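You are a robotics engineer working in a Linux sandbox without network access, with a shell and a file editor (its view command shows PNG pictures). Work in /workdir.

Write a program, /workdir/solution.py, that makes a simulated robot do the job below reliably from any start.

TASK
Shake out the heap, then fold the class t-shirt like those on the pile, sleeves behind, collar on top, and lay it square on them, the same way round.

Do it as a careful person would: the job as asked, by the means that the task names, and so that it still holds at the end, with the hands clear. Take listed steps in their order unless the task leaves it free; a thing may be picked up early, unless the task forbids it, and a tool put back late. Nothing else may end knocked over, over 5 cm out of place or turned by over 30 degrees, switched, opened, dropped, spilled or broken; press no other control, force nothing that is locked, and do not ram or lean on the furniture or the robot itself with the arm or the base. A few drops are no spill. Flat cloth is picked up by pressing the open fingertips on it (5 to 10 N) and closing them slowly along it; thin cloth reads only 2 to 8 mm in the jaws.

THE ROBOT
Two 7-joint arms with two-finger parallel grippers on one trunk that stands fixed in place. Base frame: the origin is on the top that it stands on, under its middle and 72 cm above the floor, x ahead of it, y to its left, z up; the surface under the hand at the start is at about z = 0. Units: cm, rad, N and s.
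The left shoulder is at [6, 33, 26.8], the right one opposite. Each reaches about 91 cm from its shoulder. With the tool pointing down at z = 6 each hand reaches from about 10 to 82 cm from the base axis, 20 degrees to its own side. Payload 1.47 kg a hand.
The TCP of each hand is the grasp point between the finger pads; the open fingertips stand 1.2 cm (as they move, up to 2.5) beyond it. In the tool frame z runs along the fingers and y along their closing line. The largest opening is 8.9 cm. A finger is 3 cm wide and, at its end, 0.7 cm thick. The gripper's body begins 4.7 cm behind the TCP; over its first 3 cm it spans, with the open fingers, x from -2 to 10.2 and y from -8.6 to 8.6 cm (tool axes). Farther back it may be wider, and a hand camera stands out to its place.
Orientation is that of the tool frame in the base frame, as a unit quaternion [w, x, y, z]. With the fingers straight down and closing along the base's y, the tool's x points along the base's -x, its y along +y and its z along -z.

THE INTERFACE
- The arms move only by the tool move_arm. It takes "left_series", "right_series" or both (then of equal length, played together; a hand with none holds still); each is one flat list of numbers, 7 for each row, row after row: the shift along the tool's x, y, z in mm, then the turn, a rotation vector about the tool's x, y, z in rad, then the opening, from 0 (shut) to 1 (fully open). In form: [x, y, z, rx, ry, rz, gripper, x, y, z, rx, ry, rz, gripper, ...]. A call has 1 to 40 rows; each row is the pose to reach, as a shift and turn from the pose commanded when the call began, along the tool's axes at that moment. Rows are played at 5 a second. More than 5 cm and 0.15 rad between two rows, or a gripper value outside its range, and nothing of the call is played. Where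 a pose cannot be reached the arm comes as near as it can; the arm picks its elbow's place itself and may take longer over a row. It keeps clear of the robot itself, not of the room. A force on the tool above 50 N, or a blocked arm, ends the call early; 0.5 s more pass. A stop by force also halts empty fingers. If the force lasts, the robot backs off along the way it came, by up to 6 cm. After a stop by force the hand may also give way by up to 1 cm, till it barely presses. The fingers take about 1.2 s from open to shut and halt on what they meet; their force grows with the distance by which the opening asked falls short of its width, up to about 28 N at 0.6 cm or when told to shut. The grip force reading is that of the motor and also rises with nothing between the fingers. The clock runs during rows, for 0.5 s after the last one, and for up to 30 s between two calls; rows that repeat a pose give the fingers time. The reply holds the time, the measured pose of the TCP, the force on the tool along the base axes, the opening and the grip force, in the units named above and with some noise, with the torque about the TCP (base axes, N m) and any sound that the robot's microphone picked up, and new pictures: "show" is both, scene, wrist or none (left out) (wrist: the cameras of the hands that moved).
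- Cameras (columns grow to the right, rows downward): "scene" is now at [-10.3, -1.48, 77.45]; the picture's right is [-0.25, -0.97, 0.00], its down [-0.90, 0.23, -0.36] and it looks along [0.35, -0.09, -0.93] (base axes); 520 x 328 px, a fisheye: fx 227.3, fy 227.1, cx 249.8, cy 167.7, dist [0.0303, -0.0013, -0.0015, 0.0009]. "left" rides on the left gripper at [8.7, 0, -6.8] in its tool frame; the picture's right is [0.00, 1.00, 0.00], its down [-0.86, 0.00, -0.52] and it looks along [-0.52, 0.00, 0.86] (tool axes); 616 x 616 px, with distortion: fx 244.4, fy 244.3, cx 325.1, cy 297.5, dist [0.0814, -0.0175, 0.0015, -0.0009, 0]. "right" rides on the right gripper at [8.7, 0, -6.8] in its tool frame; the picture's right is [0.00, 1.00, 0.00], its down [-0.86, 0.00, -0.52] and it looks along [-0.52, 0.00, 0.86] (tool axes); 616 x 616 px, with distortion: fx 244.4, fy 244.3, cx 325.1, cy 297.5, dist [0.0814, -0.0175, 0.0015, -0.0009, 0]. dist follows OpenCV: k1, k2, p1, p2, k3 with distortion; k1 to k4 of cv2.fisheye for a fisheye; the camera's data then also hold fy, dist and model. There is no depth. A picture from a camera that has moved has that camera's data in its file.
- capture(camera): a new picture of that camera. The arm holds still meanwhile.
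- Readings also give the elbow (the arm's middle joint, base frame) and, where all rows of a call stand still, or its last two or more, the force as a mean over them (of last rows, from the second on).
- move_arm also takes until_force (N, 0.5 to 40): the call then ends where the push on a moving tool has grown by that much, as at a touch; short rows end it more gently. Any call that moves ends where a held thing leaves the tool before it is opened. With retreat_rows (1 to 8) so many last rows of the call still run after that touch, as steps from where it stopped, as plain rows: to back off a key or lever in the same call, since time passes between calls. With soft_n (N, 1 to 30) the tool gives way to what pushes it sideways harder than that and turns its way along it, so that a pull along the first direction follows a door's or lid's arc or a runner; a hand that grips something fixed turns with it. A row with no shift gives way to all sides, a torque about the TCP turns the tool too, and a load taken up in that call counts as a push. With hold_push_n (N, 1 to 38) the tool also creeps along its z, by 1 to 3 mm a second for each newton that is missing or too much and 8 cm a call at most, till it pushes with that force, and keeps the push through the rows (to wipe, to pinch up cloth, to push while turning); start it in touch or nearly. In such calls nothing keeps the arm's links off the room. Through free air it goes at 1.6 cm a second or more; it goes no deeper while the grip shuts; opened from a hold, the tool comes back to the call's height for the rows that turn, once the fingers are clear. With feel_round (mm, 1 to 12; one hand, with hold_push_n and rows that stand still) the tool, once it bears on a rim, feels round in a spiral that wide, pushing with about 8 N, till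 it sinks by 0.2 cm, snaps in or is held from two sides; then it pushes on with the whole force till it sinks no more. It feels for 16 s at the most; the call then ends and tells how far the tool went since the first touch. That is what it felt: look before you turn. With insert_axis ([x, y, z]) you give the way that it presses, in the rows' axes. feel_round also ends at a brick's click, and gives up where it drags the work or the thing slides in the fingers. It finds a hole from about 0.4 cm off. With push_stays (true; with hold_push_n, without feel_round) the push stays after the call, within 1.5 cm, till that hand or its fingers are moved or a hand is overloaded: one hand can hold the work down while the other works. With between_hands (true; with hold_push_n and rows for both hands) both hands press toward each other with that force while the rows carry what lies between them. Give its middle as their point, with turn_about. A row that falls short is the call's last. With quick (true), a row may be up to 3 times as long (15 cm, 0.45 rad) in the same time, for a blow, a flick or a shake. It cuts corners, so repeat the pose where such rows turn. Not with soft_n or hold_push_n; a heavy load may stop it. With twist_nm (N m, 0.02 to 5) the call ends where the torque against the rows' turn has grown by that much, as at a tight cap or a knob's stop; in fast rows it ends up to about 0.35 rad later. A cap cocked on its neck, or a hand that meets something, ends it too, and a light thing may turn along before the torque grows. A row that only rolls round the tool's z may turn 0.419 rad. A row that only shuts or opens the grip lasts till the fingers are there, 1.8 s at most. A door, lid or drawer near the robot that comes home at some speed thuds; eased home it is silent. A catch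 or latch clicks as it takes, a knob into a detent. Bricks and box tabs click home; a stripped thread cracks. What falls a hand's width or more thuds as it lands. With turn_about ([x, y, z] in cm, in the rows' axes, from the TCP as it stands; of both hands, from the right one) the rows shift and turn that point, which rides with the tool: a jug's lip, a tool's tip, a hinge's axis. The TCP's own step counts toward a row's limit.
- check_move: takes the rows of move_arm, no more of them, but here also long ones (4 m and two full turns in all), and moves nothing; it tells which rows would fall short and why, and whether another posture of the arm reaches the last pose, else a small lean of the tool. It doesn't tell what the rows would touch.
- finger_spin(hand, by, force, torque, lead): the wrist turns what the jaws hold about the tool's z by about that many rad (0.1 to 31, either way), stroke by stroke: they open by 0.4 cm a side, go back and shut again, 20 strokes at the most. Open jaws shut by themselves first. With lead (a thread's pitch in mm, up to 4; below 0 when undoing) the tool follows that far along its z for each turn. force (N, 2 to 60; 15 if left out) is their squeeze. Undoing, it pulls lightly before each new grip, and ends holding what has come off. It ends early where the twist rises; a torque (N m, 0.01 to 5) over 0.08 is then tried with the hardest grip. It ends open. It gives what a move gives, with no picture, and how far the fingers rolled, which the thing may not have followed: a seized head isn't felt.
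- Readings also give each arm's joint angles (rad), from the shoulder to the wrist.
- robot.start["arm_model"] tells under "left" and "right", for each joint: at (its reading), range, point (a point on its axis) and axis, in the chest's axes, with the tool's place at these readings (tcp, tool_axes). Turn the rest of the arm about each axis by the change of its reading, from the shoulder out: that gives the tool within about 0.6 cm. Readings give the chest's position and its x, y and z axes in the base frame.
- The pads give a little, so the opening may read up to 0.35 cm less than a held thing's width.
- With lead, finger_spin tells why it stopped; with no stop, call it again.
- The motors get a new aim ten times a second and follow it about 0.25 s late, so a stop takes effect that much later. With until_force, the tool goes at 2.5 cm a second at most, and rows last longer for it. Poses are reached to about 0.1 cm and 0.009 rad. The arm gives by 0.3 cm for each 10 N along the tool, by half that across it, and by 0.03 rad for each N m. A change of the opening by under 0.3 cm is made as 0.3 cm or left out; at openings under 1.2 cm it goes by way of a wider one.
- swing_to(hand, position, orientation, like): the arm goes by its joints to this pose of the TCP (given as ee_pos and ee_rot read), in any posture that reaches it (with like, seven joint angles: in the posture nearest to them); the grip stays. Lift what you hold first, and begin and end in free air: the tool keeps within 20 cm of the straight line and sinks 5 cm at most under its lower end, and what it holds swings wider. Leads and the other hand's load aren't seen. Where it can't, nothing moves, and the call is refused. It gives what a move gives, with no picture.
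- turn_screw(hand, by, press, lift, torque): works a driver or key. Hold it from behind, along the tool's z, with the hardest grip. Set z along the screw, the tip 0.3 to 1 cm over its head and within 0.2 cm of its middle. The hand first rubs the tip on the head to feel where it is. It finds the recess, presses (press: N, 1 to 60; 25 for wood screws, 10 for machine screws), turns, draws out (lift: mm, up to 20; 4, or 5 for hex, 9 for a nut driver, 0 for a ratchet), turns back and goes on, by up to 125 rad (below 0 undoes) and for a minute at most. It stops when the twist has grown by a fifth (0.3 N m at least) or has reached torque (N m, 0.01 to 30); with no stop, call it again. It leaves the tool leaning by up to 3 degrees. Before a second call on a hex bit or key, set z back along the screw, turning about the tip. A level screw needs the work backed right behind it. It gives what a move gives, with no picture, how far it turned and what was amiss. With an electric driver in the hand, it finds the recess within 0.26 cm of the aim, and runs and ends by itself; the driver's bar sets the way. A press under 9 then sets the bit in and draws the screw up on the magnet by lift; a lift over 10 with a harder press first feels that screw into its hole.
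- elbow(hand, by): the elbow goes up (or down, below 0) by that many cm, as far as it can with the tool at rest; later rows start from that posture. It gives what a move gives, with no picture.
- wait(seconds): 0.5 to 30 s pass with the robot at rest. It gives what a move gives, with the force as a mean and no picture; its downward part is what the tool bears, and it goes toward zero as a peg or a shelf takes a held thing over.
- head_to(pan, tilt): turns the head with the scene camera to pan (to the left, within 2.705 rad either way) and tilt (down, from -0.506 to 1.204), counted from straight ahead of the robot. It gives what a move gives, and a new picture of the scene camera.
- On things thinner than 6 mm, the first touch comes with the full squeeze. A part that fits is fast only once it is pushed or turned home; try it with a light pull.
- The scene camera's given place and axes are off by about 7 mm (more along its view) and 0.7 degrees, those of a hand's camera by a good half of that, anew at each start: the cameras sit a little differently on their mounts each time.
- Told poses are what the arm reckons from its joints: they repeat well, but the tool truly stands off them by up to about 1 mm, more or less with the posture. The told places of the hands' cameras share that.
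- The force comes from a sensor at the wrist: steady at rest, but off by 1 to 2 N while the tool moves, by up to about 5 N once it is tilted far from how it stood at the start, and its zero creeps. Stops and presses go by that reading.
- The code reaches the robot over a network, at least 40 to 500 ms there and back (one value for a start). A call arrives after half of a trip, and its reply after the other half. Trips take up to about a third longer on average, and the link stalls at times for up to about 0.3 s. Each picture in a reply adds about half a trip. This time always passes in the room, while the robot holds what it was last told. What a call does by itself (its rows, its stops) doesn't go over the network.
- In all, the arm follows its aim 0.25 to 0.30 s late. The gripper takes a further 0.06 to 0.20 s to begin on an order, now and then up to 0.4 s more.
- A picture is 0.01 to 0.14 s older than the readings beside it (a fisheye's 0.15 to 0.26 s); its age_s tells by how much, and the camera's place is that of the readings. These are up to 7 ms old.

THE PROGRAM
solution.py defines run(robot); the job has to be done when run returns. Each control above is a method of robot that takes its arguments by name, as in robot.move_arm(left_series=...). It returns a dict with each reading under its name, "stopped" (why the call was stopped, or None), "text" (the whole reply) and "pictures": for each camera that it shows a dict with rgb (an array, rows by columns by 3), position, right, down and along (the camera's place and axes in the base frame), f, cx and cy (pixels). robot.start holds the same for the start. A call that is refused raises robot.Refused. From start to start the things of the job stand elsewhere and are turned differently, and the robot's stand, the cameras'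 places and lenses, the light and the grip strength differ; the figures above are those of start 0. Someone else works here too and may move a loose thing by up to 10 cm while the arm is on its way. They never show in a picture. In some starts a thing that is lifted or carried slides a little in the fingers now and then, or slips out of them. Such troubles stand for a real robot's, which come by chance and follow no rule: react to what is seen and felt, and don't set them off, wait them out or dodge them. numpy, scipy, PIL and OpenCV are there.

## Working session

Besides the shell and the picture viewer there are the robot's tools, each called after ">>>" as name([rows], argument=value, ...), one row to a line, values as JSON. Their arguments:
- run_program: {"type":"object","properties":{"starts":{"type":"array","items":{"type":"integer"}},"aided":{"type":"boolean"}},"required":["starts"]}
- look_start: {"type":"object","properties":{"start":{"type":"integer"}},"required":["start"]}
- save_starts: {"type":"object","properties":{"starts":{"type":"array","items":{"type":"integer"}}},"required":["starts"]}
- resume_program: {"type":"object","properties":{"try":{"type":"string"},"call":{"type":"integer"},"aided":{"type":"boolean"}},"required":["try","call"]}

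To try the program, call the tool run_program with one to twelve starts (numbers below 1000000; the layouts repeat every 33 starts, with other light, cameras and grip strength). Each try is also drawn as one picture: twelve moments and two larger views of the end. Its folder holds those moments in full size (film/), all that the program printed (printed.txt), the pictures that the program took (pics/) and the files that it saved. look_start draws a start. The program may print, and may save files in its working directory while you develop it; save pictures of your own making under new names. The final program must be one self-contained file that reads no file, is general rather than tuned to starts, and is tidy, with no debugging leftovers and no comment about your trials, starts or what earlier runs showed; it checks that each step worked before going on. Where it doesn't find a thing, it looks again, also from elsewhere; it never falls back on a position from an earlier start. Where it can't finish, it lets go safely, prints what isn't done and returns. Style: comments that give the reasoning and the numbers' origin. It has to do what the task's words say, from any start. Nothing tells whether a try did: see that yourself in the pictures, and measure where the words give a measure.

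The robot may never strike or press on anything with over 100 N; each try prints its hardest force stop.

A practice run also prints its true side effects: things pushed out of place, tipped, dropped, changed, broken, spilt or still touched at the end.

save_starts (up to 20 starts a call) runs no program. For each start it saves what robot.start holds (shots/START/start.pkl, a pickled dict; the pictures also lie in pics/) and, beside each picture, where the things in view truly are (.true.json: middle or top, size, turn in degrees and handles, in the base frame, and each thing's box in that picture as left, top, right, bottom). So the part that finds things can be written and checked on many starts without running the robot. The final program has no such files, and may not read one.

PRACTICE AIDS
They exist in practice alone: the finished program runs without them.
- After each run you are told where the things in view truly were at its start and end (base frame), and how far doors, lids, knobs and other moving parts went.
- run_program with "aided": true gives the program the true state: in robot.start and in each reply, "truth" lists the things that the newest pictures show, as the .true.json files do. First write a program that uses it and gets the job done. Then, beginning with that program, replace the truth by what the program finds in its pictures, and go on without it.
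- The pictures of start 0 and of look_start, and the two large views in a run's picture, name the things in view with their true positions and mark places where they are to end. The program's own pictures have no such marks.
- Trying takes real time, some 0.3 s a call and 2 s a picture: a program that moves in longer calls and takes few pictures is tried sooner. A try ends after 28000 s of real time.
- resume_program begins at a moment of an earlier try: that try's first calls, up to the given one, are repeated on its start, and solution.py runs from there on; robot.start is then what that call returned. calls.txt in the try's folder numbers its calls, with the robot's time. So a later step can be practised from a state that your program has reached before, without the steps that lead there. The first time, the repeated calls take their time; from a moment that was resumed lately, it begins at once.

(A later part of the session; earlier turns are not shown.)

View /workdir/v/a.jpg

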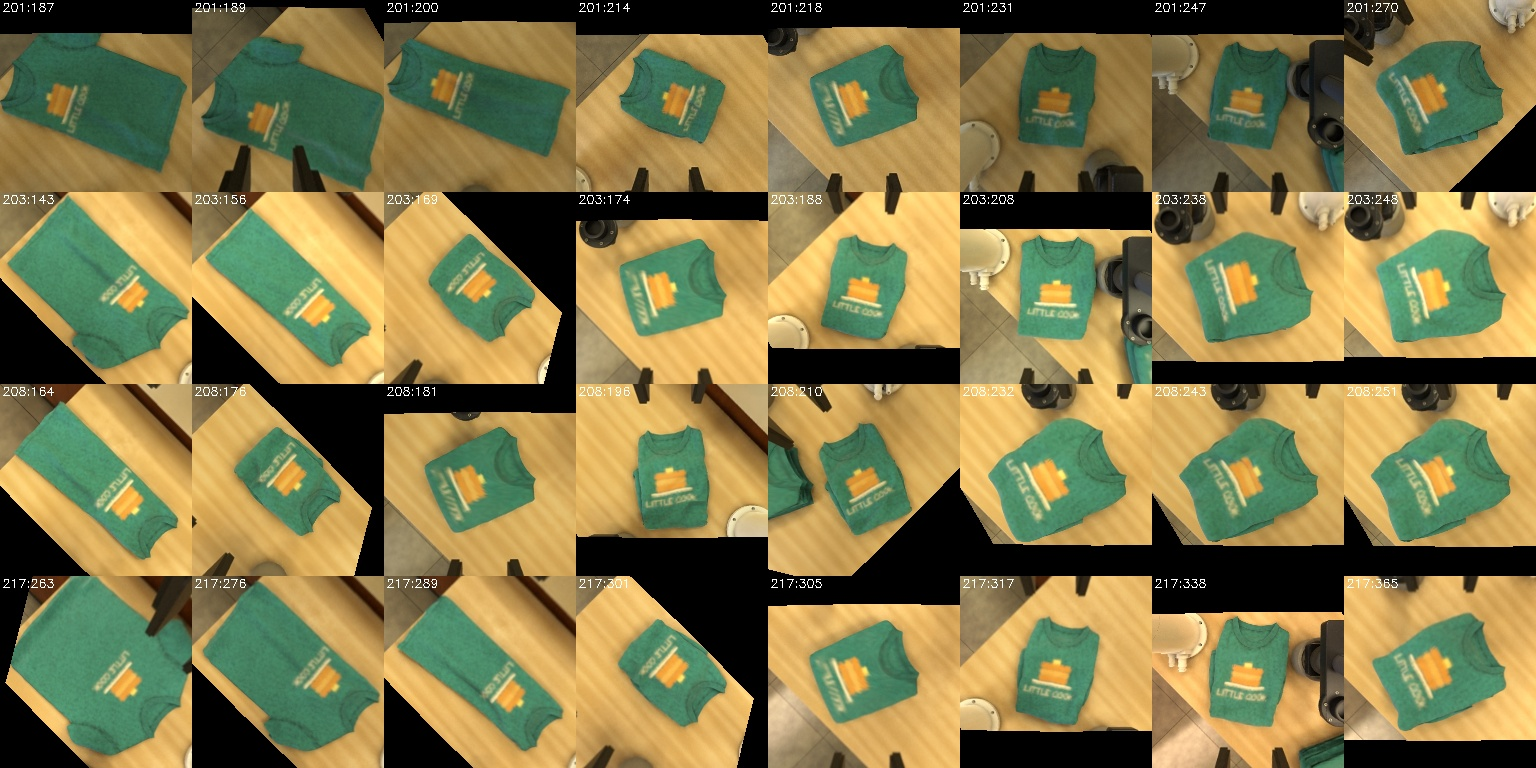

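```bash
cd /workdir; ls; ls src; wc -c src/*; cat src/i_pile.py
```

```text
__pycache__
dev
old
pics
runs
shots
sim
solution.py
src
start0
state
v
a_base.py
b_sight.py
c_room.py
d_hands.py
e_eyes.py
f_open.py
g_lay.py
h_fold.py
i_pile.py
j_job.py
  8674 src/a_base.py
  5826 src/b_sight.py
 19998 src/c_room.py
 19012 src/d_hands.py
  9073 src/e_eyes.py
 15171 src/f_open.py
  8667 src/g_lay.py
  4799 src/h_fold.py
 15233 src/i_pile.py
  4165 src/j_job.py
110618 total


# ---------------------------------------------------------------- onto the pile

# The mast stands between the place for folding and the pile, and cloth held in two hands cannot pass it;
# held in one, the packet would fall apart. So it is pushed past the mast, lying flat, and lifted from there.
ON_PACKET = 0.6  # the height of its layers under the fingers
FOLD_INSET = 2.5  # the pinch lies this far inside the fold, with the outer finger just beyond it
# Turns of the hands there, and their costs: best with the jaws closing across the fold and the camera outward.
FOLD_TURNS = {np.pi: 0.0, 2.7: 0.3, 0.7: 1.0}
MAST_X = -5.0  # where the mast stands at the height of the wrists


def in_words(faults):
    return "the folded shirt " + " and ".join(faults)


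class Packet:
    """The folded shirt as seen: its frame lies in the middle and heads toward the fold."""

    def __init__(self, view, near):
        frame, _, self.width = squared(view.points, near)
        back = frame.local(view.points)[:, 0].min()  # the tips of the collar
        front = np.nanmedian(edges(frame.local(view.points)[:, ::-1], np.linspace(-0.35, 0.35, 7) * self.width)[1])
        self.frame, self.length, self.view = Frame(frame.place([(back + front) / 2, 0]), frame.angle), front - back, view
        self.cloth = patch(-self.length / 2, self.length / 2, self.width / 2)

    def faults(self, pile, slack=0.0):
        """What keeps it from passing as neatly folded, by the task's measures and slack cm more."""
        local = self.frame.local(self.view.points)
        # It gets shorter as it is lifted, and its sides fall open to the pile's full width.
        off = np.subtract([self.length - SHORTENING - ROUNDING, self.width], [pile.length, pile.width])
        beyond = np.abs(local) - [self.length / 2, self.width / 2]
        checks = {"is not of the pile's size": np.abs(off).max() < 2.3 + slack,
                  "has cloth sticking out": beyond.max() < 2.0 + slack,
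                  "is not square": self.view.area(self.view.mask) > 0.85 * (self.length - slack) * (self.width - slack),
                  "is rumpled": self.view.roughness() < 11 + slack,
                  "does not show its print": self.view.shows_print()}
        return [fault for fault, passed in checks.items() if not passed]

    def holds(self, track, side, turns, lean=0.0):
        """Local ways of both hands at the ends of the fold.

        turns count from the cameras facing each other, round toward the fold; lean swings the fingertips toward the collar.
        """
        local = self.frame.local(self.view.points)
        right, left = np.mean(edges(local, self.length / 2 - FOLD_INSET - np.array([0, 1, 2])), 1)
        half = np.fmin(np.fmax((left - right) / 2, self.width / 2 - 1.5), self.width / 2) - SIDE_INSET
        ways = abreast(track, half, side, np.multiply(turns, [side, -side]))
        return {h: changed(way, lean=np.multiply.outer(lean, [-1, 0])) for h, way in ways.items()}


class Piler(Folder):
    def __init__(self, robot):
        super().__init__(robot)
        self.last_seen = None  # the packet

    def object_to(self, faults):
        if faults:
            raise Setback(in_words(faults))

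    def see_packet(self, near, slack=1.0):
        self.last_seen = Packet(self.look(near.place(patch(-12, 12, 10)), level=1.8), near)
        self.object_to(self.last_seen.faults(self.room.pile, slack))
        return self.last_seen

    def as_packet(self, view):
        """The shirt as a packet, if it was folded before and still lies so, with its print toward the fold."""
        middle, angle, length, _ = box(view.points)
        if not self.last_seen or not view.shows_print() or length > self.room.pile.length + 7:
            return None
        packet = Packet(view, Frame(middle, max(angle + QUARTERS, key=lambda a: np.cos(a - self.last_seen.frame.angle))))
        return packet if packet.frame.local(view.picture)[:, 0].mean() > 0 and not packet.faults(self.room.pile) else None

    def gates(self):
        """Frames in the gaps between the post and the pedestals, heading toward the pile's side of the robot."""
        for shoulder in SHOULDER.values():
            pedestal = shoulder[:2]
            middle = unit(pedestal) * (np.linalg.norm(pedestal) + POST_RADIUS - PEDESTAL_RADIUS) / 2
            yield Frame(middle, heading(left_of(pedestal) * np.sign(left_of(pedestal)[0] * self.room.pile.frame.origin[0])))

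    def find_station(self, packet):
        """A gate, and a place beyond it where both hands get at the packet's fold."""
        pile, plans = self.room.pile, []
        beyond, front = np.sign(pile.frame.origin[0] - MAST_X), packet.length / 2 - FOLD_INSET
        options = [packet.holds([(front, ON_PACKET)], side, (2.7, 2.7)) for side in (1, -1)]
        for gate in self.gates():
            def fit(frames):
                way = [Frame(gate.origin + share * (frames.origin - gate.origin),
                             gate.angle + share ** 2 * wrap(frames.angle - gate.angle)) for share in (0.4, 0.7, 1)]
                firm = self.room.table.inside(frames.place([(front, b) for b in (-6.5, 6.5)])).min(-1) - 1.5
                return np.min([self.room.for_sliding(step.place(packet.cloth)).min(-1) for step in way] + [firm], 0)

            def cost(frames):
                corners = frames.place([(front, b) for b in (-packet.width / 2, packet.width / 2)])
                wrong_side = np.maximum(3 - beyond * (corners[..., 0] - MAST_X), 0).max(-1)
                return (wrong_side + 0.7 * np.abs(wrap(frames.angle + np.pi - pile.frame.angle))
                        + 0.5 * np.abs(wrap(frames.angle - gate.angle))
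                        + 0.04 * np.linalg.norm(frames.origin - gate.origin, axis=-1))

            station, margin = self.room.best_frame(fit, (0, 0), [options], gate.place([12, 0]), 16, cost, enough=2.5)
            plans.append((margin - cost(station), gate, station))
        return max(plans, key=lambda plan: plan[0])[1:]

    def slide(self, hand, way, force=4.0):
        """Presses the open fingertips lightly on the packet, which makes it follow them as a whole."""
        if np.linalg.norm(flange(way)[:, :2] - SHOULDER[hand][:2], axis=1).min() < 22:
            # So close by its own base the arm has to lay its elbow over, which it keeps up in plain rows only.
            self.travel({hand: way[0] + pose(9 * UP)})
            self.set_elbow(hand, -SWIVEL)
            self.go({hand: way[:1] + pose(0.3 * UP)})
            pressing = {}
        else:
            self.touch_down({hand: way[0]})
            pressing = {"hold_push_n": force}
        for first in range(1, len(way), 4):
            if first == 1 or not pressing:
                self.play({hand: [self.where(hand)] * (5 if first == 1 else 2)}, hold_push_n=force)
            part = {hand: changed(way, tip=at_height(way, self.where(hand)[Z]))[first:first + 4]}
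            if not self.go(part, step=2, **pressing) or not self.arrived(part, 3.0):
                break
        self.let_go(hand, span=way[0, OPENING])

    def push(self, packet, goals):
        """Slides the packet over the table through the frames in goals; returns it as then seen."""
        lead = 3.0  # the fingers stand this far ahead of its middle, so that they mostly pull

        def margins(ways):
            (way,) = ways.values()
            turned = np.pi * (np.cos(way[..., :1, TURN] - packet.frame.angle) < 0)
            cloth = self.room.for_sliding(Frame(way[..., :2], way[..., TURN] + turned).place(packet.cloth - [lead, 0]))
            return np.concatenate([self.room.for_arms(ways, folded=9.5), cloth], -1)

        frames = [packet.frame] + goals
        angles = np.unwrap([frame.angle for frame in frames])
        keys = pose([at_height(frame.origin, ON_PACKET) for frame in frames], angles, opening=7)
        way = resampled(keys, np.linspace(0, len(keys) - 1, 13))
        way[:, :2] += lead * along(way[:, TURN])
        give = np.outer([0] + [1] * 11 + [0], (2, 0, 0.2, 0, 0)) + (0, 0, 0, 0.15, 0.02)
        options = [{h: facing(h, way + pose(turn=turn))} for h in HANDS for turn in (0, np.pi)]
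        ways = self.choose(options, give=give, enough=1.5, margins=margins)[1]
        if self.room.for_arms(ways, folded=9.5).min() < -2:
            raise Setback("there is no room to push the packet along")
        ((hand, way),) = ways.items()
        self.slide(hand, way)
        end = self.where(hand)
        angle = packet.frame.angle + end[TURN] - way[0, TURN]
        return self.see_packet(Frame(end[:2] - lead * along(angle), angle))

    def tow(self, packet):
        """Brings the packet through the gap between the post and a pedestal, till the hands have room to lift it.

        Returns the ways for lifting it.
        """
        gate, station = self.find_station(packet)
        for arrivals in (0, 0, 0, 1, 1, 2):
            off = np.linalg.norm(packet.frame.origin - station.origin) + 10 * abs(wrap(packet.frame.angle - station.angle))
            if off < 8:
                ways, room = self.lifting_ways(packet)
                if room > (-2 if off < 3 else -arrivals):
                    return ways
            ahead, aside = gate.local(packet.frame.origin)
            if ahead > -6 or gate.local(station.origin)[0] < -17:
                goals = [station]
            elif abs(aside) < 6 and abs(wrap(packet.frame.angle - gate.angle)) < 0.35:
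                goals = [Frame(gate.place([-6, 0]), gate.angle), station]
            else:
                # The mouth of the gate, or as near to it as the table allows.
                mouths = Frame(gate.place([(-17, b) for b in range(-5, 6)]), np.full(11, gate.angle))
                rooms = np.minimum(self.room.for_sliding(mouths.place(packet.cloth)).min(-1), 3)
                goals = [mouths[np.argmax(rooms - 0.1 * np.abs(np.arange(-5, 6)))]]
            packet = self.push(packet, goals)
        raise Setback("there is no room to lift the packet onto the pile")

    def lifting_ways(self, packet):
        """The ways that lift the packet by its fold and lay it on the pile, collar first; and their room."""
        pile, start = self.room.pile, packet.frame
        angle, mast_side = start.angle + wrap(pile.frame.angle + np.pi - start.angle), np.sign(pile.frame.local([MAST_X, 0])[1])
        front, hang = packet.length / 2 - FOLD_INSET, packet.length - FOLD_INSET - 0.5
        shares = np.linspace(0, 1, 7)
        # Let go, the ridge in the pinches falls open, which carries the fold 1.5 cm on.
        lay = np.c_[front - 1.5 - (hang + 0.5) * (1 - shares), pile.height + 1.3 + (hang - 1) * (1 - shares)]
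        lay = np.vstack([lay[0] + [0, 2.5], lay])
        # It is carried in a bow, so that what hangs keeps off the bar under the mast.
        away = pose(np.outer(10 * np.sin(np.linspace(0, np.pi, 5)), [np.sign(pile.frame.origin[0] - MAST_X), 0, 0]))
        options, costs = [], []
        for side, *turns in itertools.product((1, -1), FOLD_TURNS, FOLD_TURNS):
            lift = start.ways(packet.holds([(front, z) for z in (ON_PACKET, 4, 12, 21)], side, turns))
            # Near the mast the wrists have to stay back while the fingertips reach the collar's end.
            # From leaning hands the packet comes to lie some 0.5 cm nearer to the mast than they aim.
            for lean in (0, 0.35, 0.7, 1.0):
                target = Frame(pile.frame.place([0, -0.75 * lean * mast_side]), angle)
                end = target.ways(packet.holds(lay, side, turns, lean + (0.35 - lean) * np.r_[0, shares] ** 2))
                for h in HANDS:
                    end[h] = changed(end[h], turn=lift[h][0, TURN] + angle - start.angle)
                carry = swing(at_row(lift, -1), at_row(end, 0))
                ways = joined(lift, {h: way + away for h, way in carry.items()}, at_row(end, slice(1, None)))
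                options.append({h: facing(h, way) for h, way in ways.items()})
                costs.append(0.5 * lean + sum(FOLD_TURNS[turn] for turn in turns))
        give = np.array([AT_PINCH] + [(0, 0, 0.2, 0.3, 0.5)] * 13 + [(0, 0, 0.12, 0.2, 0.3)] * 2)
        return self.choose(options, costs, give, enough=1.5, tries=8)[1:]

    def lift_onto_pile(self, ways):
        self.pinch(ways, DEEP_SPAN, lifted=at_row(ways, 1))
        # Close by the mast a hand may fall a little short; that is put right on the pile.
        for part, step in ((slice(2, 4), 3), (slice(4, 9), 3), (slice(9, None), 2)):
            self.move(at_row(ways, part), within=4.0, step=step)
        self.let_go(*HANDS, span=DEEP_SPAN)

    def see_on_pile(self, packet):
        """How far the packet lies off the pile's middle, and what else is amiss."""
        pile = self.room.pile
        pic, level = self.photograph(*self.overhead(pile.frame.origin)), pile.height + 1.6
        view = self.top_view(pic, pile.frame.origin, level)
        if not view or not view.shows_print():
            return np.zeros(2), ["does not show its print"]
        # Its outline lies higher at the fold than at the collar, by 0.6 cm in 10.
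        eye, local = pile.frame.local(pic["position"]), pile.frame.local(view.points)
        local = eye + (local - eye) * (1 + 0.06 * local[:, :1] / (pic["position"][2] - level))
        low, high = np.percentile(local, [0.5, 99.5], axis=0)
        # Where it leaves the pile bare, its outline merges with the pile's; so its print has an equal say.
        by_print = pile.frame.local(view.picture).mean(0) + packet.frame.local(packet.view.picture).mean(0)
        off, size = ((low + high) / 2 + by_print) / 2, np.array([pile.length, pile.width]) + ROUNDING
        neck = edges(local[:, ::-1], (low + high)[1] / 2 + np.arange(-3, 4))[1].min()
        # The task allows 2.5 cm; 0.3 cm of that is left for the error of the picture.
        checks = {"does not lie square on the pile": np.abs([low + size / 2, high - size / 2, off]).max() < 2.2,
                  "is not of the pile's size": np.abs(high - low - size).max() < 2.2,
                  "is not square": view.area(view.mask) > 0.87 * np.prod(high - low) and neck > high[0] - 1.8,
                  "is rumpled": view.roughness() < 12 and len(view.picture) > 0.7 * len(packet.view.picture)}
        return off, [fault for fault, passed in checks.items() if not passed]

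    def square_up(self, packet):
        """Nudges the packet to the pile's middle; returns what is still amiss."""
        pile = self.room.pile
        off, faults = self.see_on_pile(packet)
        for _ in range(2):
            if not (0.8 if faults else 1.5) < np.abs(off).max() < 6:
                break
            # It follows the fingers for about 70 % of their way; they stand ahead of its middle, so as to pull.
            stroke = pile.frame.place([at_height(off * (1 - share / 0.7) - 3 * unit(off), pile.height + 1) for share in (0, 1)])
            options = [{h: facing(h, pose(stroke, turn, opening=7))} for h in HANDS for turn in pile.frame.angle + QUARTERS]
            _, ways, room = self.choose(options, give=AT_PINCH)
            if room < -1:
                break
            self.slide(*next(iter(ways.items())), force=3)
            off, faults = self.see_on_pile(packet)
        return faults
```

```bash
cd /workdir; cat src/a_base.py src/c_room.py
```

```text
"""Shakes out a heaped t-shirt, folds it like those on the pile and lays it on them.

1. The head finds the table, the pile and the heap; a hand's camera and a touch measure the pile.
2. The shirt is hung by its corners, shaken and spread till it lies flat with its print up.
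3. Both sides are tucked under with their sleeves, then the lower half, so the collar stays on top.
4. The packet is pushed past the robot's mast, lifted by its fold and laid on the pile.

A picture checks each step; after a setback the job goes on from what is then seen. Units: cm, rad, N and s.
"""
import itertools

import cv2
import numpy as np
from scipy import ndimage, optimize
from scipy.spatial.transform import Rotation

UP = np.array([0.0, 0.0, 1.0])
HANDS = ("left", "right")
OTHER = {"left": "right", "right": "left"}
SIDES = {"left": 1, "right": -1}
SHOULDER = {"left": np.array([6.0, 33.0, 26.8]), "right": np.array([6.0, -33.0, 26.8])}
MAX_OPENING = 8.9
QUARTERS, EIGHTHS = np.arange(4) * np.pi / 2, np.arange(8) * np.pi / 4


def unit(v):
    v = np.asarray(v, float)
    return v / (np.linalg.norm(v, axis=-1, keepdims=True) + 1e-12)


def wrap(angle):
    return (angle + np.pi) % (2 * np.pi) - np.pi


def heading(v):
    v = np.asarray(v, float)
    return np.arctan2(v[..., 1], v[..., 0])


def along(angle):
    return np.stack([np.cos(angle), np.sin(angle)], -1)


def left_of(v):
    v = np.asarray(v, float)
    return np.stack([-v[..., 1], v[..., 0]], -1)


def at_height(xy, z):
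    xy = np.asarray(xy, float)[..., :2]
    return np.concatenate([xy, np.broadcast_to(np.asarray(z, float)[..., None], xy.shape[:-1] + (1,))], -1)


# ---------------------------------------------------------------- cameras

def project(pic, points):
    """Pixels of base-frame points, and whether the picture shows them."""
    d = np.asarray(points, float) - pic["position"]
    x, y, z = d @ pic["right"], d @ pic["down"], d @ pic["along"]
    k = pic["dist"]
    if pic["model"] == "fisheye":
        r = np.hypot(x, y) + 1e-9
        angle = np.arctan2(r, z)
        bent = angle * np.polyval([k[3], k[2], k[1], k[0], 1.0], angle ** 2)
        u, v = x / r * bent, y / r * bent
        seen = angle < 1.05  # the lens goes black a little beyond this
    else:
        a, b = x / np.maximum(z, 1e-3), y / np.maximum(z, 1e-3)
        r2 = a * a + b * b
        gain = np.polyval([k[4], k[1], k[0], 1.0], r2)
        u = a * gain + 2 * k[2] * a * b + k[3] * (r2 + 2 * a * a)
        v = b * gain + k[2] * (r2 + 2 * b * b) + 2 * k[3] * a * b
        seen = (z > 0.1) & (r2 < 3.2)  # the picture's corners; beyond, the polynomial turns back
    px = np.stack([pic["f"] * u + pic["cx"], pic["fy"] * v + pic["cy"]], -1)
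    rows, cols = pic["rgb"].shape[:2]
    seen &= (px[..., 0] > 1) & (px[..., 0] < cols - 2) & (px[..., 1] > 1) & (px[..., 1] < rows - 2)
    return px, seen


# ---------------------------------------------------------------- poses

# A pose is seven numbers: the fingertips' place (z is that of their lowest edge), the heading of the
# hand's camera side, the lean (the way the fingertips are swung out, in rad) and the opening in cm.
# A way is an array of poses.
TIP, Z, TURN, LEAN, OPENING = slice(0, 3), 2, 3, slice(4, 6), 6
FINGER = 2.7  # from the TCP to the ends of the nearly shut fingers


def pose(tip=(0.0, 0.0, 0.0), turn=0.0, lean=(0.0, 0.0), opening=0.0):
    parts = [np.asarray(tip, float), np.asarray(turn, float)[..., None],
             np.asarray(lean, float), np.asarray(opening, float)[..., None]]
    shape = np.broadcast_shapes(*(part.shape[:-1] for part in parts))
    return np.concatenate([np.broadcast_to(part, shape + part.shape[-1:]) for part in parts], -1)


def changed(q, **parts):
    return pose(**{"tip": q[..., TIP], "turn": q[..., TURN], "lean": q[..., LEAN], "opening": q[..., OPENING], **parts})


def resampled(way, times):
    """The way's poses at fractional row numbers."""
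    return np.stack([np.interp(times, np.arange(len(way)), column) for column in np.transpose(way)], -1)


def finer(way, parts):
    return resampled(way, np.arange((len(way) - 1) * parts + 1) / parts)


def fingers(q):
    """The way the fingers point."""
    tilt = np.linalg.norm(q[..., LEAN], axis=-1)
    return at_height(unit(q[..., LEAN]) * np.sin(tilt)[..., None], -np.cos(tilt))


def tool_frame(q):
    """The TCP and the tool's axes; a leaning finger, 3 by 0.7 cm at its end, stands on an edge."""
    x = at_height(along(q[..., TURN]), 0)
    upright = np.stack([x, np.cross(x, UP), np.broadcast_to(-UP, x.shape)], -1)
    tilt = Rotation.from_rotvec(at_height(-left_of(q[..., LEAN]), 0).reshape(-1, 3)).as_matrix()
    axes = tilt.reshape(upright.shape) @ upright
    edge = np.abs(axes[..., 2, :2]) @ [[1.5], [0.7]]
    return q[..., TIP] - FINGER * axes[..., 2] + UP * edge, axes


def flange(q):
    """Where the hand's axis meets the arm, 24.7 cm behind the TCP in the arm model."""
    return q[..., TIP] - (FINGER + 24.7) * fingers(q)


def bearing(hand, p):
    """The heading from a shoulder; an arm gets behind the robot on the mast's side, so it counts on round that way."""
    return wrap(heading(np.asarray(p, float)[..., :2] - SHOULDER[hand][:2]) + SIDES[hand]) - SIDES[hand]


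def roll(hand, q):
    """The last joint's angle: it reads zero with the camera facing away from the shoulder."""
    return q[..., TURN] - bearing(hand, flange(q))


def facing(hand, way):
    """The way with whole turns added to its headings, so that the last joint stays in mid-range."""
    rolls = roll(hand, way)
    middle = (rolls.max(-1, keepdims=True) + rolls.min(-1, keepdims=True)) / 2
    return changed(way, turn=way[..., TURN] + wrap(middle) - middle)


class Arms:
    """Moves the hands through poses given in the base frame."""

    def __init__(self, robot):
        self.robot, self.now = robot, robot.start
        self.asked = {h: self.now[h + "_grip_width"] for h in HANDS}

    def call(self, name, **arguments):
        self.now = getattr(self.robot, name)(**arguments)
        return self.now

    def width(self, hand):
        return self.now[hand + "_grip_width"]

    def measured(self, hand):
        w, x, y, z = self.now[hand + "_ee_rot"]
        return np.array(self.now[hand + "_ee_pos"], float), Rotation.from_quat([x, y, z, w]).as_matrix()

    def where(self, hand):
        p, axes = self.measured(hand)
        lean = unit(axes[:2, 2]) * np.arccos(np.clip(-axes[2, 2], -1, 1))
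        upright = Rotation.from_rotvec(at_height(left_of(lean), 0)).as_matrix() @ axes
        q = pose(p, heading(upright[:, 0]), lean, self.asked[hand])
        q[TIP] += p - tool_frame(q)[0]
        # The last joint tells which of the headings a full turn apart the wrist is really at.
        q[TURN] += 2 * np.pi * np.round((self.now[hand + "_joint angles"][6] * SIDES[hand] - roll(hand, q)) / (2 * np.pi))
        return q

    def series(self, rows):
        """Rows of poses as move_arm takes them."""
        series = {}
        for hand, way in rows.items():
            (p, axes), (places, turned) = self.measured(hand), tool_frame(way)
            numbers = np.c_[10 * (places - p) @ axes, Rotation.from_matrix(axes.T @ turned).as_rotvec(),
                            np.clip(way[:, OPENING] / MAX_OPENING, 0, 1)]
            series[hand + "_series"] = numbers.round(4).ravel().tolist()
        return series

    def play(self, rows, **options):
        """Sends rows as they are; False where the robot stopped."""
        rows = {h: np.array(way) for h, way in rows.items()}
        for first in range(0, max(map(len, rows.values())), 40):
            part = {h: way[first:first + 40] for h, way in rows.items()}
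            self.asked.update({h: way[-1, OPENING] for h, way in part.items()})
            if self.call("move_arm", **self.series(part), **options)["stopped"]:
                return False
        return True

    def go(self, ways, step=4.3, **options):
        """Plays the hands' ways together, at most step cm a row and within move_arm's limits."""
        ways = {h: np.vstack([self.where(h), way]) for h, way in ways.items()}
        legs = np.diff(list(ways.values()), axis=1)
        turns = np.linalg.norm(legs[..., TURN:OPENING], axis=-1) / (0.4 if options.get("quick") else 0.135)
        counts = np.ceil(np.maximum(np.linalg.norm(legs[..., TIP], axis=-1) / step, turns).max(0) + 1e-6)
        times = np.concatenate([leg + np.arange(1, count + 1) / count for leg, count in enumerate(counts)])
        return self.play({h: resampled(way, times) for h, way in ways.items()}, **options)

    def picture(self, camera):
        return self.robot.capture(camera=camera)["pictures"][camera]


# ---------------------------------------------------------------- the robot's bulk

# From the arm model: shoulder to elbow, elbow to wrist, and the wrist's offset from the hand's axis.
UPPER_ARM, FOREARM, WRIST_OFFSET = 29.8, 35.1, 7.6
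# Balls (tool axes, radius) that cover the fingers, the gripper's body, the camera and the flange.
HAND_BALLS = np.array([[0, 0, -1, 2.6], [0, 4.6, -7.5, 3.4], [0, -4.6, -7.5, 3.4], [7.5, 0, -7.5, 3.6], [0, 3, -13, 4.2],
                       [0, -3, -13, 4.2], [5, 0, -12, 3.4], [0, 0, -19, 5.0], [0, 0, -24.7, 5.2]])
# The head stands on a post, a bar along x some 10 cm up, and a thin mast that leans back.
MAST_LINE = np.poly1d([-0.22, 1.5])  # its x at a height
MAST_BALLS = np.array([[0, 0, 3, 4.8]] + [[x, 0, 9.5, 3.3] for x in (-8.5, -4, 0, 4.6)]
                      + [[MAST_LINE(z), 0, z, 2.4] for z in range(14, 72, 4)] + [[-16, 0, 79, 9]])
POST_RADIUS, PEDESTAL_RADIUS = 4.3, 6.5
# An elbow that is swivelled by this angle takes the arm's balls, from the wrist on, so far to the side.
SWIVEL, LAID_BACK = 0.9, np.array([6, 9.5, 13, 17, 21, 14])
# Parts of an arm's balls: the hand, all that swings about, the part round the shoulder, the pedestal.
ON_HAND, SWINGING, ON_BASE, ON_PEDESTAL = slice(0, 9), slice(0, 15), slice(15, None), slice(-3, None)


def wrist(hand, q):
    """The wrist's middle: it lies beside the hand's axis toward the shoulder, and swivels round it as the hand leans aside."""
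    end, down = flange(q), fingers(q)
    angle = bearing(hand, end)
    ahead, aside = (np.sum(q[..., LEAN] * way, -1) for way in (along(angle), left_of(along(angle))))
    # The straighter the hand stands on the forearm, the farther it swivels.
    pitch = sum(elbow_up(hand, end - at_height(WRIST_OFFSET * along(angle), 0))) - 1.72 - ahead
    outward = at_height(along(angle - 0.7 * np.arctan2(aside, np.sin(np.clip(pitch, 0.2, np.pi / 2)))), 0)
    return end - WRIST_OFFSET * unit(outward - down * np.sum(outward * down, -1, keepdims=True))


def elbow_up(hand, place):
    """The upper arm's slope and the elbow's inner angle, with the elbow up and the wrist at a place."""
    off = place - SHOULDER[hand]
    span = np.linalg.norm(off, axis=-1) + 1e-9
    bend = np.arccos(np.clip((UPPER_ARM ** 2 + span ** 2 - FOREARM ** 2) / (2 * UPPER_ARM * span), -1, 1))
    inner = np.arccos(np.clip((UPPER_ARM ** 2 + FOREARM ** 2 - span ** 2) / (2 * UPPER_ARM * FOREARM), -1, 1))
    return np.arcsin(off[..., 2] / span) + bend, inner


def posture(hand, q, swivel=0.0):
    """Both sets of joint angles for a pose, roughly, and the elbow's height; the constants are the links' cranks.

    swivel turns the elbow about the line from shoulder to wrist: above zero to the back when the arm points inward.
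    """
    joint, angle = wrist(hand, q), -SIDES[hand] * bearing(hand, flange(q))  # the left arm reads as a mirrored right one
    slope, inner = elbow_up(hand, joint)
    turned = Rotation.from_rotvec(-swivel * unit(joint - SHOULDER[hand]) * [1, -SIDES[hand], 1])
    upper, third = (turned.apply(at_height(along(angle) * np.cos(rise), np.sin(rise))) for rise in (slope, slope + 0.177))
    fourth, bend = turned.apply(at_height(left_of(along(angle)), 0)), np.pi - inner + 0.4
    pitch = np.pi / 2 - bend + slope + 0.177 - q[LEAN] @ along(bearing(hand, flange(q)))
    sets = []
    for sign in (1, -1):
        second = at_height(left_of(unit(sign * third[:2])), 0)
        twist = np.arctan2(np.cross(third, second) @ fourth, second @ fourth)
        sets.append([heading(sign * third), sign * np.arccos(third[2]), twist, bend, swivel, pitch,
                     SIDES[hand] * roll(hand, q) - 0.7 * swivel])
    return np.array(sets), SHOULDER[hand][2] + UPPER_ARM * upper[2]


def arm_balls(hand, q):
    """Balls (x, y, z, radius) over an arm with its elbow up."""
    (tcp, axes), shoulder, joint = tool_frame(q), SHOULDER[hand], wrist(hand, q)
    outward, slope = along(bearing(hand, joint)), elbow_up(hand, joint)[0]
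    elbow = shoulder + UPPER_ARM * at_height(outward * np.cos(slope)[..., None], np.sin(slope))
    aside = at_height(left_of(outward), 0)
    links = [joint + (elbow - joint) * t for t in (0, 0.25, 0.5, 0.75, 1)] + [elbow + (shoulder - elbow) / 3]
    # The shoulder's housing bulges to the sides.
    links += [shoulder + (elbow - shoulder) * t + aside * b for t, b in ((1 / 3, 5), (1 / 3, -5), (0, 3.5), (0, -3.5))]
    links += [np.broadcast_to(at_height(shoulder, z), tcp.shape) for z in (17, 9, 2)]
    radii = np.r_[HAND_BALLS[:, 3], 5.5, 5.5, 6, 6, 7, 7, [7.5] * 4, [PEDESTAL_RADIUS] * 3]
    middles = np.concatenate([tcp[..., None, :] + HAND_BALLS[:, :3] @ np.swapaxes(axes, -1, -2), np.stack(links, -2)], -2)
    return np.concatenate([middles, np.broadcast_to(radii[:, None], middles.shape[:-1] + (1,))], -1).astype(np.float32)


def gap(balls, others):
    """The least distance between two sets of balls."""
    a, b = balls[..., :3], np.swapaxes(others[..., :3], -1, -2).astype(np.float32)
    squares = np.sum(a * a, -1, keepdims=True) + np.sum(b * b, -2, keepdims=True) - 2 * (a @ b)
    return ((np.sqrt(np.abs(squares)) - others[..., None, :, 3].astype(np.float32)).min(-1) - balls[..., 3]).min(-1)


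def past_mast(hand, q, balls, shifts=0.0):
    """The gap between the mast and an arm, which keeps 3.8 cm more to its sides than its balls tell."""
    back = -SIDES[hand] * left_of(along(bearing(hand, flange(q))))[..., None, :] @ np.eye(2, 4)
    arm = balls[..., ON_HAND.stop:SWINGING.stop, :]
    sides = [arm + np.reshape(shifts + bulge, (-1, 1)) * back for bulge in (3.8, -3.8)]
    return gap(np.concatenate(sides, -2).astype(np.float32), MAST_BALLS)


def reaching(hand, q):
    """The poses with the fingers swung outward where the upright hand would not get that far."""
    lack = np.linalg.norm(wrist(hand, q) - SHOULDER[hand], axis=-1) - (UPPER_ARM + FOREARM - 6)
    tilt = np.clip(lack / 20, 0, np.interp(q[..., Z], [1, 10], [0.25, 0.7]))  # 1 rad gains about 20 cm
    return changed(q, lean=q[..., LEAN] + tilt[..., None] * along(bearing(hand, q)))


# ---------------------------------------------------------------- the table

def is_cloth(colours):
    """The shirts are teal, with far less red than green; wood, robot and print have more."""
    return colours[..., 0] < -0.25


class Table:
    """The table's top as a rectangle, and which of its sides have something higher beside them."""

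    OVERHANG = 3.0  # a counter's slab may stand out over the table by about 2 cm

    def __init__(self, views):
        """views: (picture of the head camera, balls of the robot as it stood)."""
        grid = Grid((0, 0), 110, 1.0)
        points = at_height(grid.xy, 0)
        # The robot stands on the table, so the strips beside its mast show the table's colour.
        sample = (np.abs(grid.xy[..., 0]) < 12) & (np.abs(np.abs(grid.xy[..., 1]) - 15) < 6)
        wood, shown, bright = (np.zeros(sample.shape) for _ in range(3))
        for pic, balls in views:
            colours, seen = log_colours(pic, points)
            seen &= ~behind(pic["position"], points, balls) & ~ndimage.binary_dilation(is_cloth(colours), iterations=3)
            if np.count_nonzero(sample & seen) < 30:
                continue
            usual = np.median(colours[sample & seen], 0)
            off, glaring = colours - usual, usual[0] + usual[2] > np.log(235)  # then the red is cut off, and tells little
            wood += seen & np.all(np.abs(off) < [0.07 + 0.13 * glaring, 0.1, 0.45], -1)
            bright += seen & (off[..., 2] > -0.2)
            shown += seen
        known = shown > 0
        labels, _ = ndimage.label(ndimage.binary_opening(wood > 0.4 * shown, np.ones((3, 3))))
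        places, is_top = grid.xy[known], (np.isin(labels, labels[sample]) & (labels > 0))[known]
        angle = max(np.arange(0, np.pi / 2, 0.05), key=lambda a: self.fit(places[::5], is_top[::5], a)[0])
        angle = max(angle + np.arange(-0.04, 0.045, 0.008), key=lambda a: self.fit(places, is_top, a)[0])
        self.normals = along(angle + np.arange(4) * np.pi / 2)
        self.limits = self.fit(places, is_top, angle)[1]
        self.walls = []
        beyond = places @ self.normals.T - self.limits
        for side in range(4):
            abreast, out = np.delete(beyond, side, 1).max(1) < -3, beyond[:, side]
            # Floor and cupboard fronts are dark. A higher top is bright, and from the head it
            # appears some 15 cm farther out than it stands.
            band = abreast & (out > 12) & (out < 30)
            if band.any() and np.mean(bright[known][band] > 0) > 0.7:
                self.walls.append(side)
                # Only a narrow dark gap parts it from the table, and its colour may be much the same.
                for back in np.arange(-10, 0, 0.5):
                    strip = abreast & (np.abs(out - back) < 0.5)
                    if np.count_nonzero(strip) > 15 and is_top[strip].mean() < 0.55:
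                        self.limits[side] += back
                        break

    @staticmethod
    def fit(places, is_top, angle):
        """The sides, one after the other, go where they take in most table and least else."""
        out = places @ along(angle + np.arange(4) * np.pi / 2).T
        votes, limits = np.where(is_top, 1.0, -1.0), np.full(4, 28.0)
        for side in list(range(4)) * 2:
            inside = np.all(np.delete(out - limits, side, 1) < 0, 1)
            sums = np.cumsum(np.histogram(out[inside, side], np.arange(0, 150, 0.5), weights=votes[inside])[0])
            limits[side] = 0.5 * (np.argmax(sums) + 1)
        return votes[np.all(out < limits, 1)].sum(), limits

    def inside(self, xy):
        """Distance to the nearest edge, below zero off the table."""
        return (self.limits - np.asarray(xy)[..., :2] @ self.normals.T).min(-1)

    def onto(self, xy):
        """The nearest place where the fingertips still stand on the table."""
        return xy - np.maximum(xy @ self.normals.T - self.limits + 2, 0) @ self.normals

    def from_walls(self, xy):
        distances = self.limits - self.OVERHANG - np.asarray(xy)[..., :2] @ self.normals.T
        return distances[..., self.walls].min(-1, initial=99.0)


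# ---------------------------------------------------------------- finding room

class Frame:
    """A place and heading on the table, or arrays of them; local points are (ahead, to the left, up)."""

    def __init__(self, origin, angle):
        self.origin, self.angle = np.asarray(origin, float)[..., :2], np.asarray(angle, float)

    def __getitem__(self, which):
        return Frame(self.origin[which], self.angle[which])

    def place(self, local):
        local = np.asarray(local, float)
        spread = (...,) + (None,) * (local.ndim - 1) + (slice(None),)
        ahead = along(self.angle)[spread]
        xy = self.origin[spread] + ahead * local[..., :1] + left_of(ahead) * local[..., 1:2]
        return xy if local.shape[-1] == 2 else at_height(xy, local[..., 2])

    def local(self, xy):
        off, ahead = np.asarray(xy, float)[..., :2] - self.origin, along(self.angle)
        return np.stack([off @ ahead, off @ left_of(ahead)], -1)

    def ways(self, local):
        """The hands' local ways in the base frame."""
        turned = Frame(0 * self.origin, self.angle)
        return {h: facing(h, pose(self.place(way[:, TIP]), way[:, TURN] + self.angle[..., None],
                                  turned.place(way[:, LEAN]), way[:, OPENING])) for h, way in local.items()}


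class Pile:
    """The top of the pile; its frame lies in the middle and heads toward the collar."""

    def __init__(self, frame, length, width, height):
        self.frame, self.length, self.width, self.height = frame, length, width, height

    def outside(self, xy):
        """Distance from the pile's outline, below zero over the pile."""
        off = np.abs(self.frame.local(xy)) - [self.length / 2, self.width / 2]
        return np.linalg.norm(np.maximum(off, 0), axis=-1) + np.minimum(off.max(-1), 0)

    def hides(self, eye, points):
        """Which points lie under or behind the pile, seen from the eye; its lower shirts may stand out 1 cm."""
        rays = (eye - points) / (eye[2] - points[..., 2:])
        return np.any([self.outside(points + rays * np.maximum(z - points[..., 2:], 0)) < 1.2
                       for z in np.linspace(0, self.height, 4)], 0)


class Room:
    """Margins in cm: above zero, a hand or a piece of cloth has room where it is to go."""

    def __init__(self, table):
        self.table, self.pile = table, None

    def for_arm(self, hand, q, balls, folded):
        radius, bottom = balls[..., 3], balls[..., 2] - balls[..., 3]
        # Over a wall the edge is free from 22 cm up; farther in, things may stand up to 42 cm.
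        wall = self.table.from_walls(balls) - radius + np.interp(bottom, [20, 24, 34, 40, 44], [0, 10, 15, 16, 60])
        below = bottom
        if self.pile:
            beside, above = np.maximum(self.pile.outside(balls), 0), np.maximum(balls[..., 2] - self.pile.height, 0)
            below = np.minimum(below, np.hypot(beside, above) - radius)
        joint = wrist(hand, q)
        span, inward = np.linalg.norm(joint - SHOULDER[hand], axis=-1), -SIDES[hand] * bearing(hand, joint)
        # With the wrist behind the mast, the elbow can be laid back to get round it, which turns the last joint
        # on by 0.6 rad; it is better not to need that.
        mast = np.arctan2(SHOULDER["left"][1], MAST_LINE(joint[..., 2]) - SHOULDER[hand][0])
        laid_back = np.minimum.reduce([past_mast(hand, q, balls, LAID_BACK), 70 * (inward - mast) - 3,
                                       20 * (2.3 + SIDES[hand] * roll(hand, q)), np.minimum(-10 - flange(q)[..., 0], 1.5)])
        return [wall[..., SWINGING].min(-1), below[..., 1:ON_HAND.stop].min(-1),
                gap(balls[..., ON_HAND, :], MAST_BALLS) - 0.7, np.maximum(past_mast(hand, q, balls), laid_back),
                gap(balls[..., ON_HAND, :], balls[..., ON_BASE.start + 2:, :]) + 1,
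                np.minimum(UPPER_ARM + FOREARM - 2.5 - span, span - folded),  # 2.5 cm short of a stretched arm
                30 * np.minimum(3.5 - inward, 1.6 + inward),  # the first joint ends at 3.05 rad, the third helps it on
                20 * (2.85 - np.abs(roll(hand, q))),  # the last joint's range
                20 * (1.2 - np.linalg.norm(q[..., LEAN], axis=-1))]

    def for_arms(self, ways, folded=13.7):
        """The margins of each kind, along the last axis; a hand that is left out counts as parked.

        folded: how near the wrist gets to the shoulder before the arm, with its elbow up, meets itself.
        """
        balls = {h: arm_balls(h, way) for h, way in ways.items()}
        margins = [margin for h, way in ways.items() for margin in self.for_arm(h, way, balls[h], folded)]
        for h in ways:
            parked = np.array([[*SHOULDER[OTHER[h]][:2], z, r] for z, r in ((5, 7), (16, 7), (27, 11), (37, 12))])
            margins.append(gap(balls[h][..., SWINGING, :], balls.get(OTHER[h], parked)) - 1.5)  # move_arm's own distance
        return np.stack(np.broadcast_arrays(*margins), -1)

    def for_sliding(self, xy):
        """Cloth that is pushed along flat keeps on the table and off the walls, the robot's feet and the pile."""
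        gaps = np.minimum.reduce([self.table.from_walls(xy) + Table.OVERHANG - 1, self.pile.outside(xy) - 0.5,
                                  np.linalg.norm(xy, axis=-1) - POST_RADIUS]
                                 + [np.linalg.norm(xy - SHOULDER[h][:2], axis=-1) - PEDESTAL_RADIUS for h in HANDS])
        # Brushing past does no harm, but what it is pushed against crumples it.
        return 1.5 + np.minimum(np.minimum(gaps, 4 * gaps), self.table.inside(xy) + 2)

    def for_hanging(self, xy):
        """Hanging cloth also meets the bar under the mast, and it swings."""
        from_bar = np.hypot(xy[..., 0] - np.clip(xy[..., 0], -7.5, 3.5), xy[..., 1]) - 4.5
        margins = [self.table.from_walls(xy) + Table.OVERHANG - 1, self.pile.outside(xy) - 4,
                   np.minimum(from_bar, 4 * from_bar)]  # the bar is narrow, but cloth cannot pass through it
        return np.minimum.reduce(margins + [np.linalg.norm(xy - SHOULDER[h][:2], axis=-1) - 7 for h in HANDS])

    def for_laying(self, xy):
        on_table = self.table.inside(xy) + 2
        return np.minimum(self.for_hanging(xy), np.minimum(on_table, 3 * on_table) - 1)

    def for_stage(self, frames, options):
        """The best margin among options, each {hand: local way}."""
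        return np.max([self.for_arms({h: reaching(h, way) for h, way in frames.ways(option).items()}).min((-1, -2))
                       for option in options], 0)

    def best_frame(self, fit, heart, stages, middle, within, cost, enough=4.0):
        """Where a piece of work has most room at least cost; its local point heart lies near middle.

        fit gives the cloth's margin for frames; each stage is a list of options for the hands.
        """
        def rate(frames):
            penalty, margin = cost(frames), np.minimum(fit(frames), enough)
            for count, options in zip([1000] + [300] * len(stages), stages):
                keep = np.argsort(penalty - margin, kind="stable")[:count]
                frames, penalty = frames[keep], penalty[keep]
                margin = np.minimum(margin[keep], self.for_stage(frames, options))
            order = np.argsort(penalty - margin, kind="stable")
            return frames[order], margin[order]

        def spread(middles, angles, shifts, turns):
            off = np.stack(np.meshgrid(shifts, shifts, turns, indexing="ij"), -1).reshape(-1, 3)
            angles = (angles[:, None] + off[:, 2]).ravel()
            return Frame((middles[:, None] + off[:, :2]).reshape(-1, 2) - Frame((0, 0), angles).place(heart), angles)

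        frames, _ = rate(spread(np.array([middle[:2]], float), np.zeros(1),
                                np.arange(-within, within + 1, 4.0), np.arange(0, 2 * np.pi, np.pi / 12)))
        frames, margin = rate(spread(frames[:8].place(heart), frames.angle[:8], [-1.4, 0, 1.4], [-0.1, -0.05, 0, 0.05, 0.1]))
        return frames[0], float(margin[0])


def ease(ways, margins, give, enough):
    """Bends the hands' ways smoothly till they have enough room; returns them and the price of the bending.

    give: for each pose, the shift and rise (cm), the turn, and the lean toward the camera's side and
    across it (rad) that are each worth 1 cm of room.
    """
    seed = np.array(list(ways.values()))
    count, ahead = seed.shape[1], along(seed[..., TURN])
    shift, rise, turn, pitch, side = np.broadcast_to(give, (count, 5)).T[..., None]
    kinds = [pose(shift * [1, 0, 0]), pose(shift * [0, 1, 0]), pose(rise * UP), pose(turn=turn[:, 0]),
             pose(lean=pitch * ahead), pose(lean=side * left_of(ahead))]
    moves = np.array([kind * only[:, None, None] for kind in kinds if kind.any() for only in np.eye(len(ways))])
    knots = min(count, 8)
    bumps = np.exp(-(np.linspace(0, knots - 1, count)[:, None] - np.arange(knots)) ** 2)

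    def bent(amounts):
        return seed + np.einsum("mhsd,sm->hsd", moves, bumps @ amounts.reshape(knots, -1))

    def lack(plans):
        return np.maximum(enough - margins(dict(zip(ways, np.moveaxis(plans, -3, 0)))), 0)

    def slopes(amounts):
        # A pose's room depends on that pose alone, so one trial for each kind of move serves all poses.
        lacks = lack(bent(amounts) + 0.03 * np.r_[0 * moves[:1], moves])
        by_knot = np.einsum("msg,sk->sgkm", (lacks[1:] - lacks[0]) / 0.03, bumps)
        return np.vstack([by_knot.reshape(-1, len(amounts)), np.eye(len(amounts))])

    amounts = optimize.least_squares(lambda a: np.r_[lack(bent(a)).ravel(), a], np.zeros(knots * len(moves)),
                                     slopes, max_nfev=14, ftol=0.02).x
    return dict(zip(ways, bent(amounts))), float(np.sum(amounts ** 2) / knots)
```

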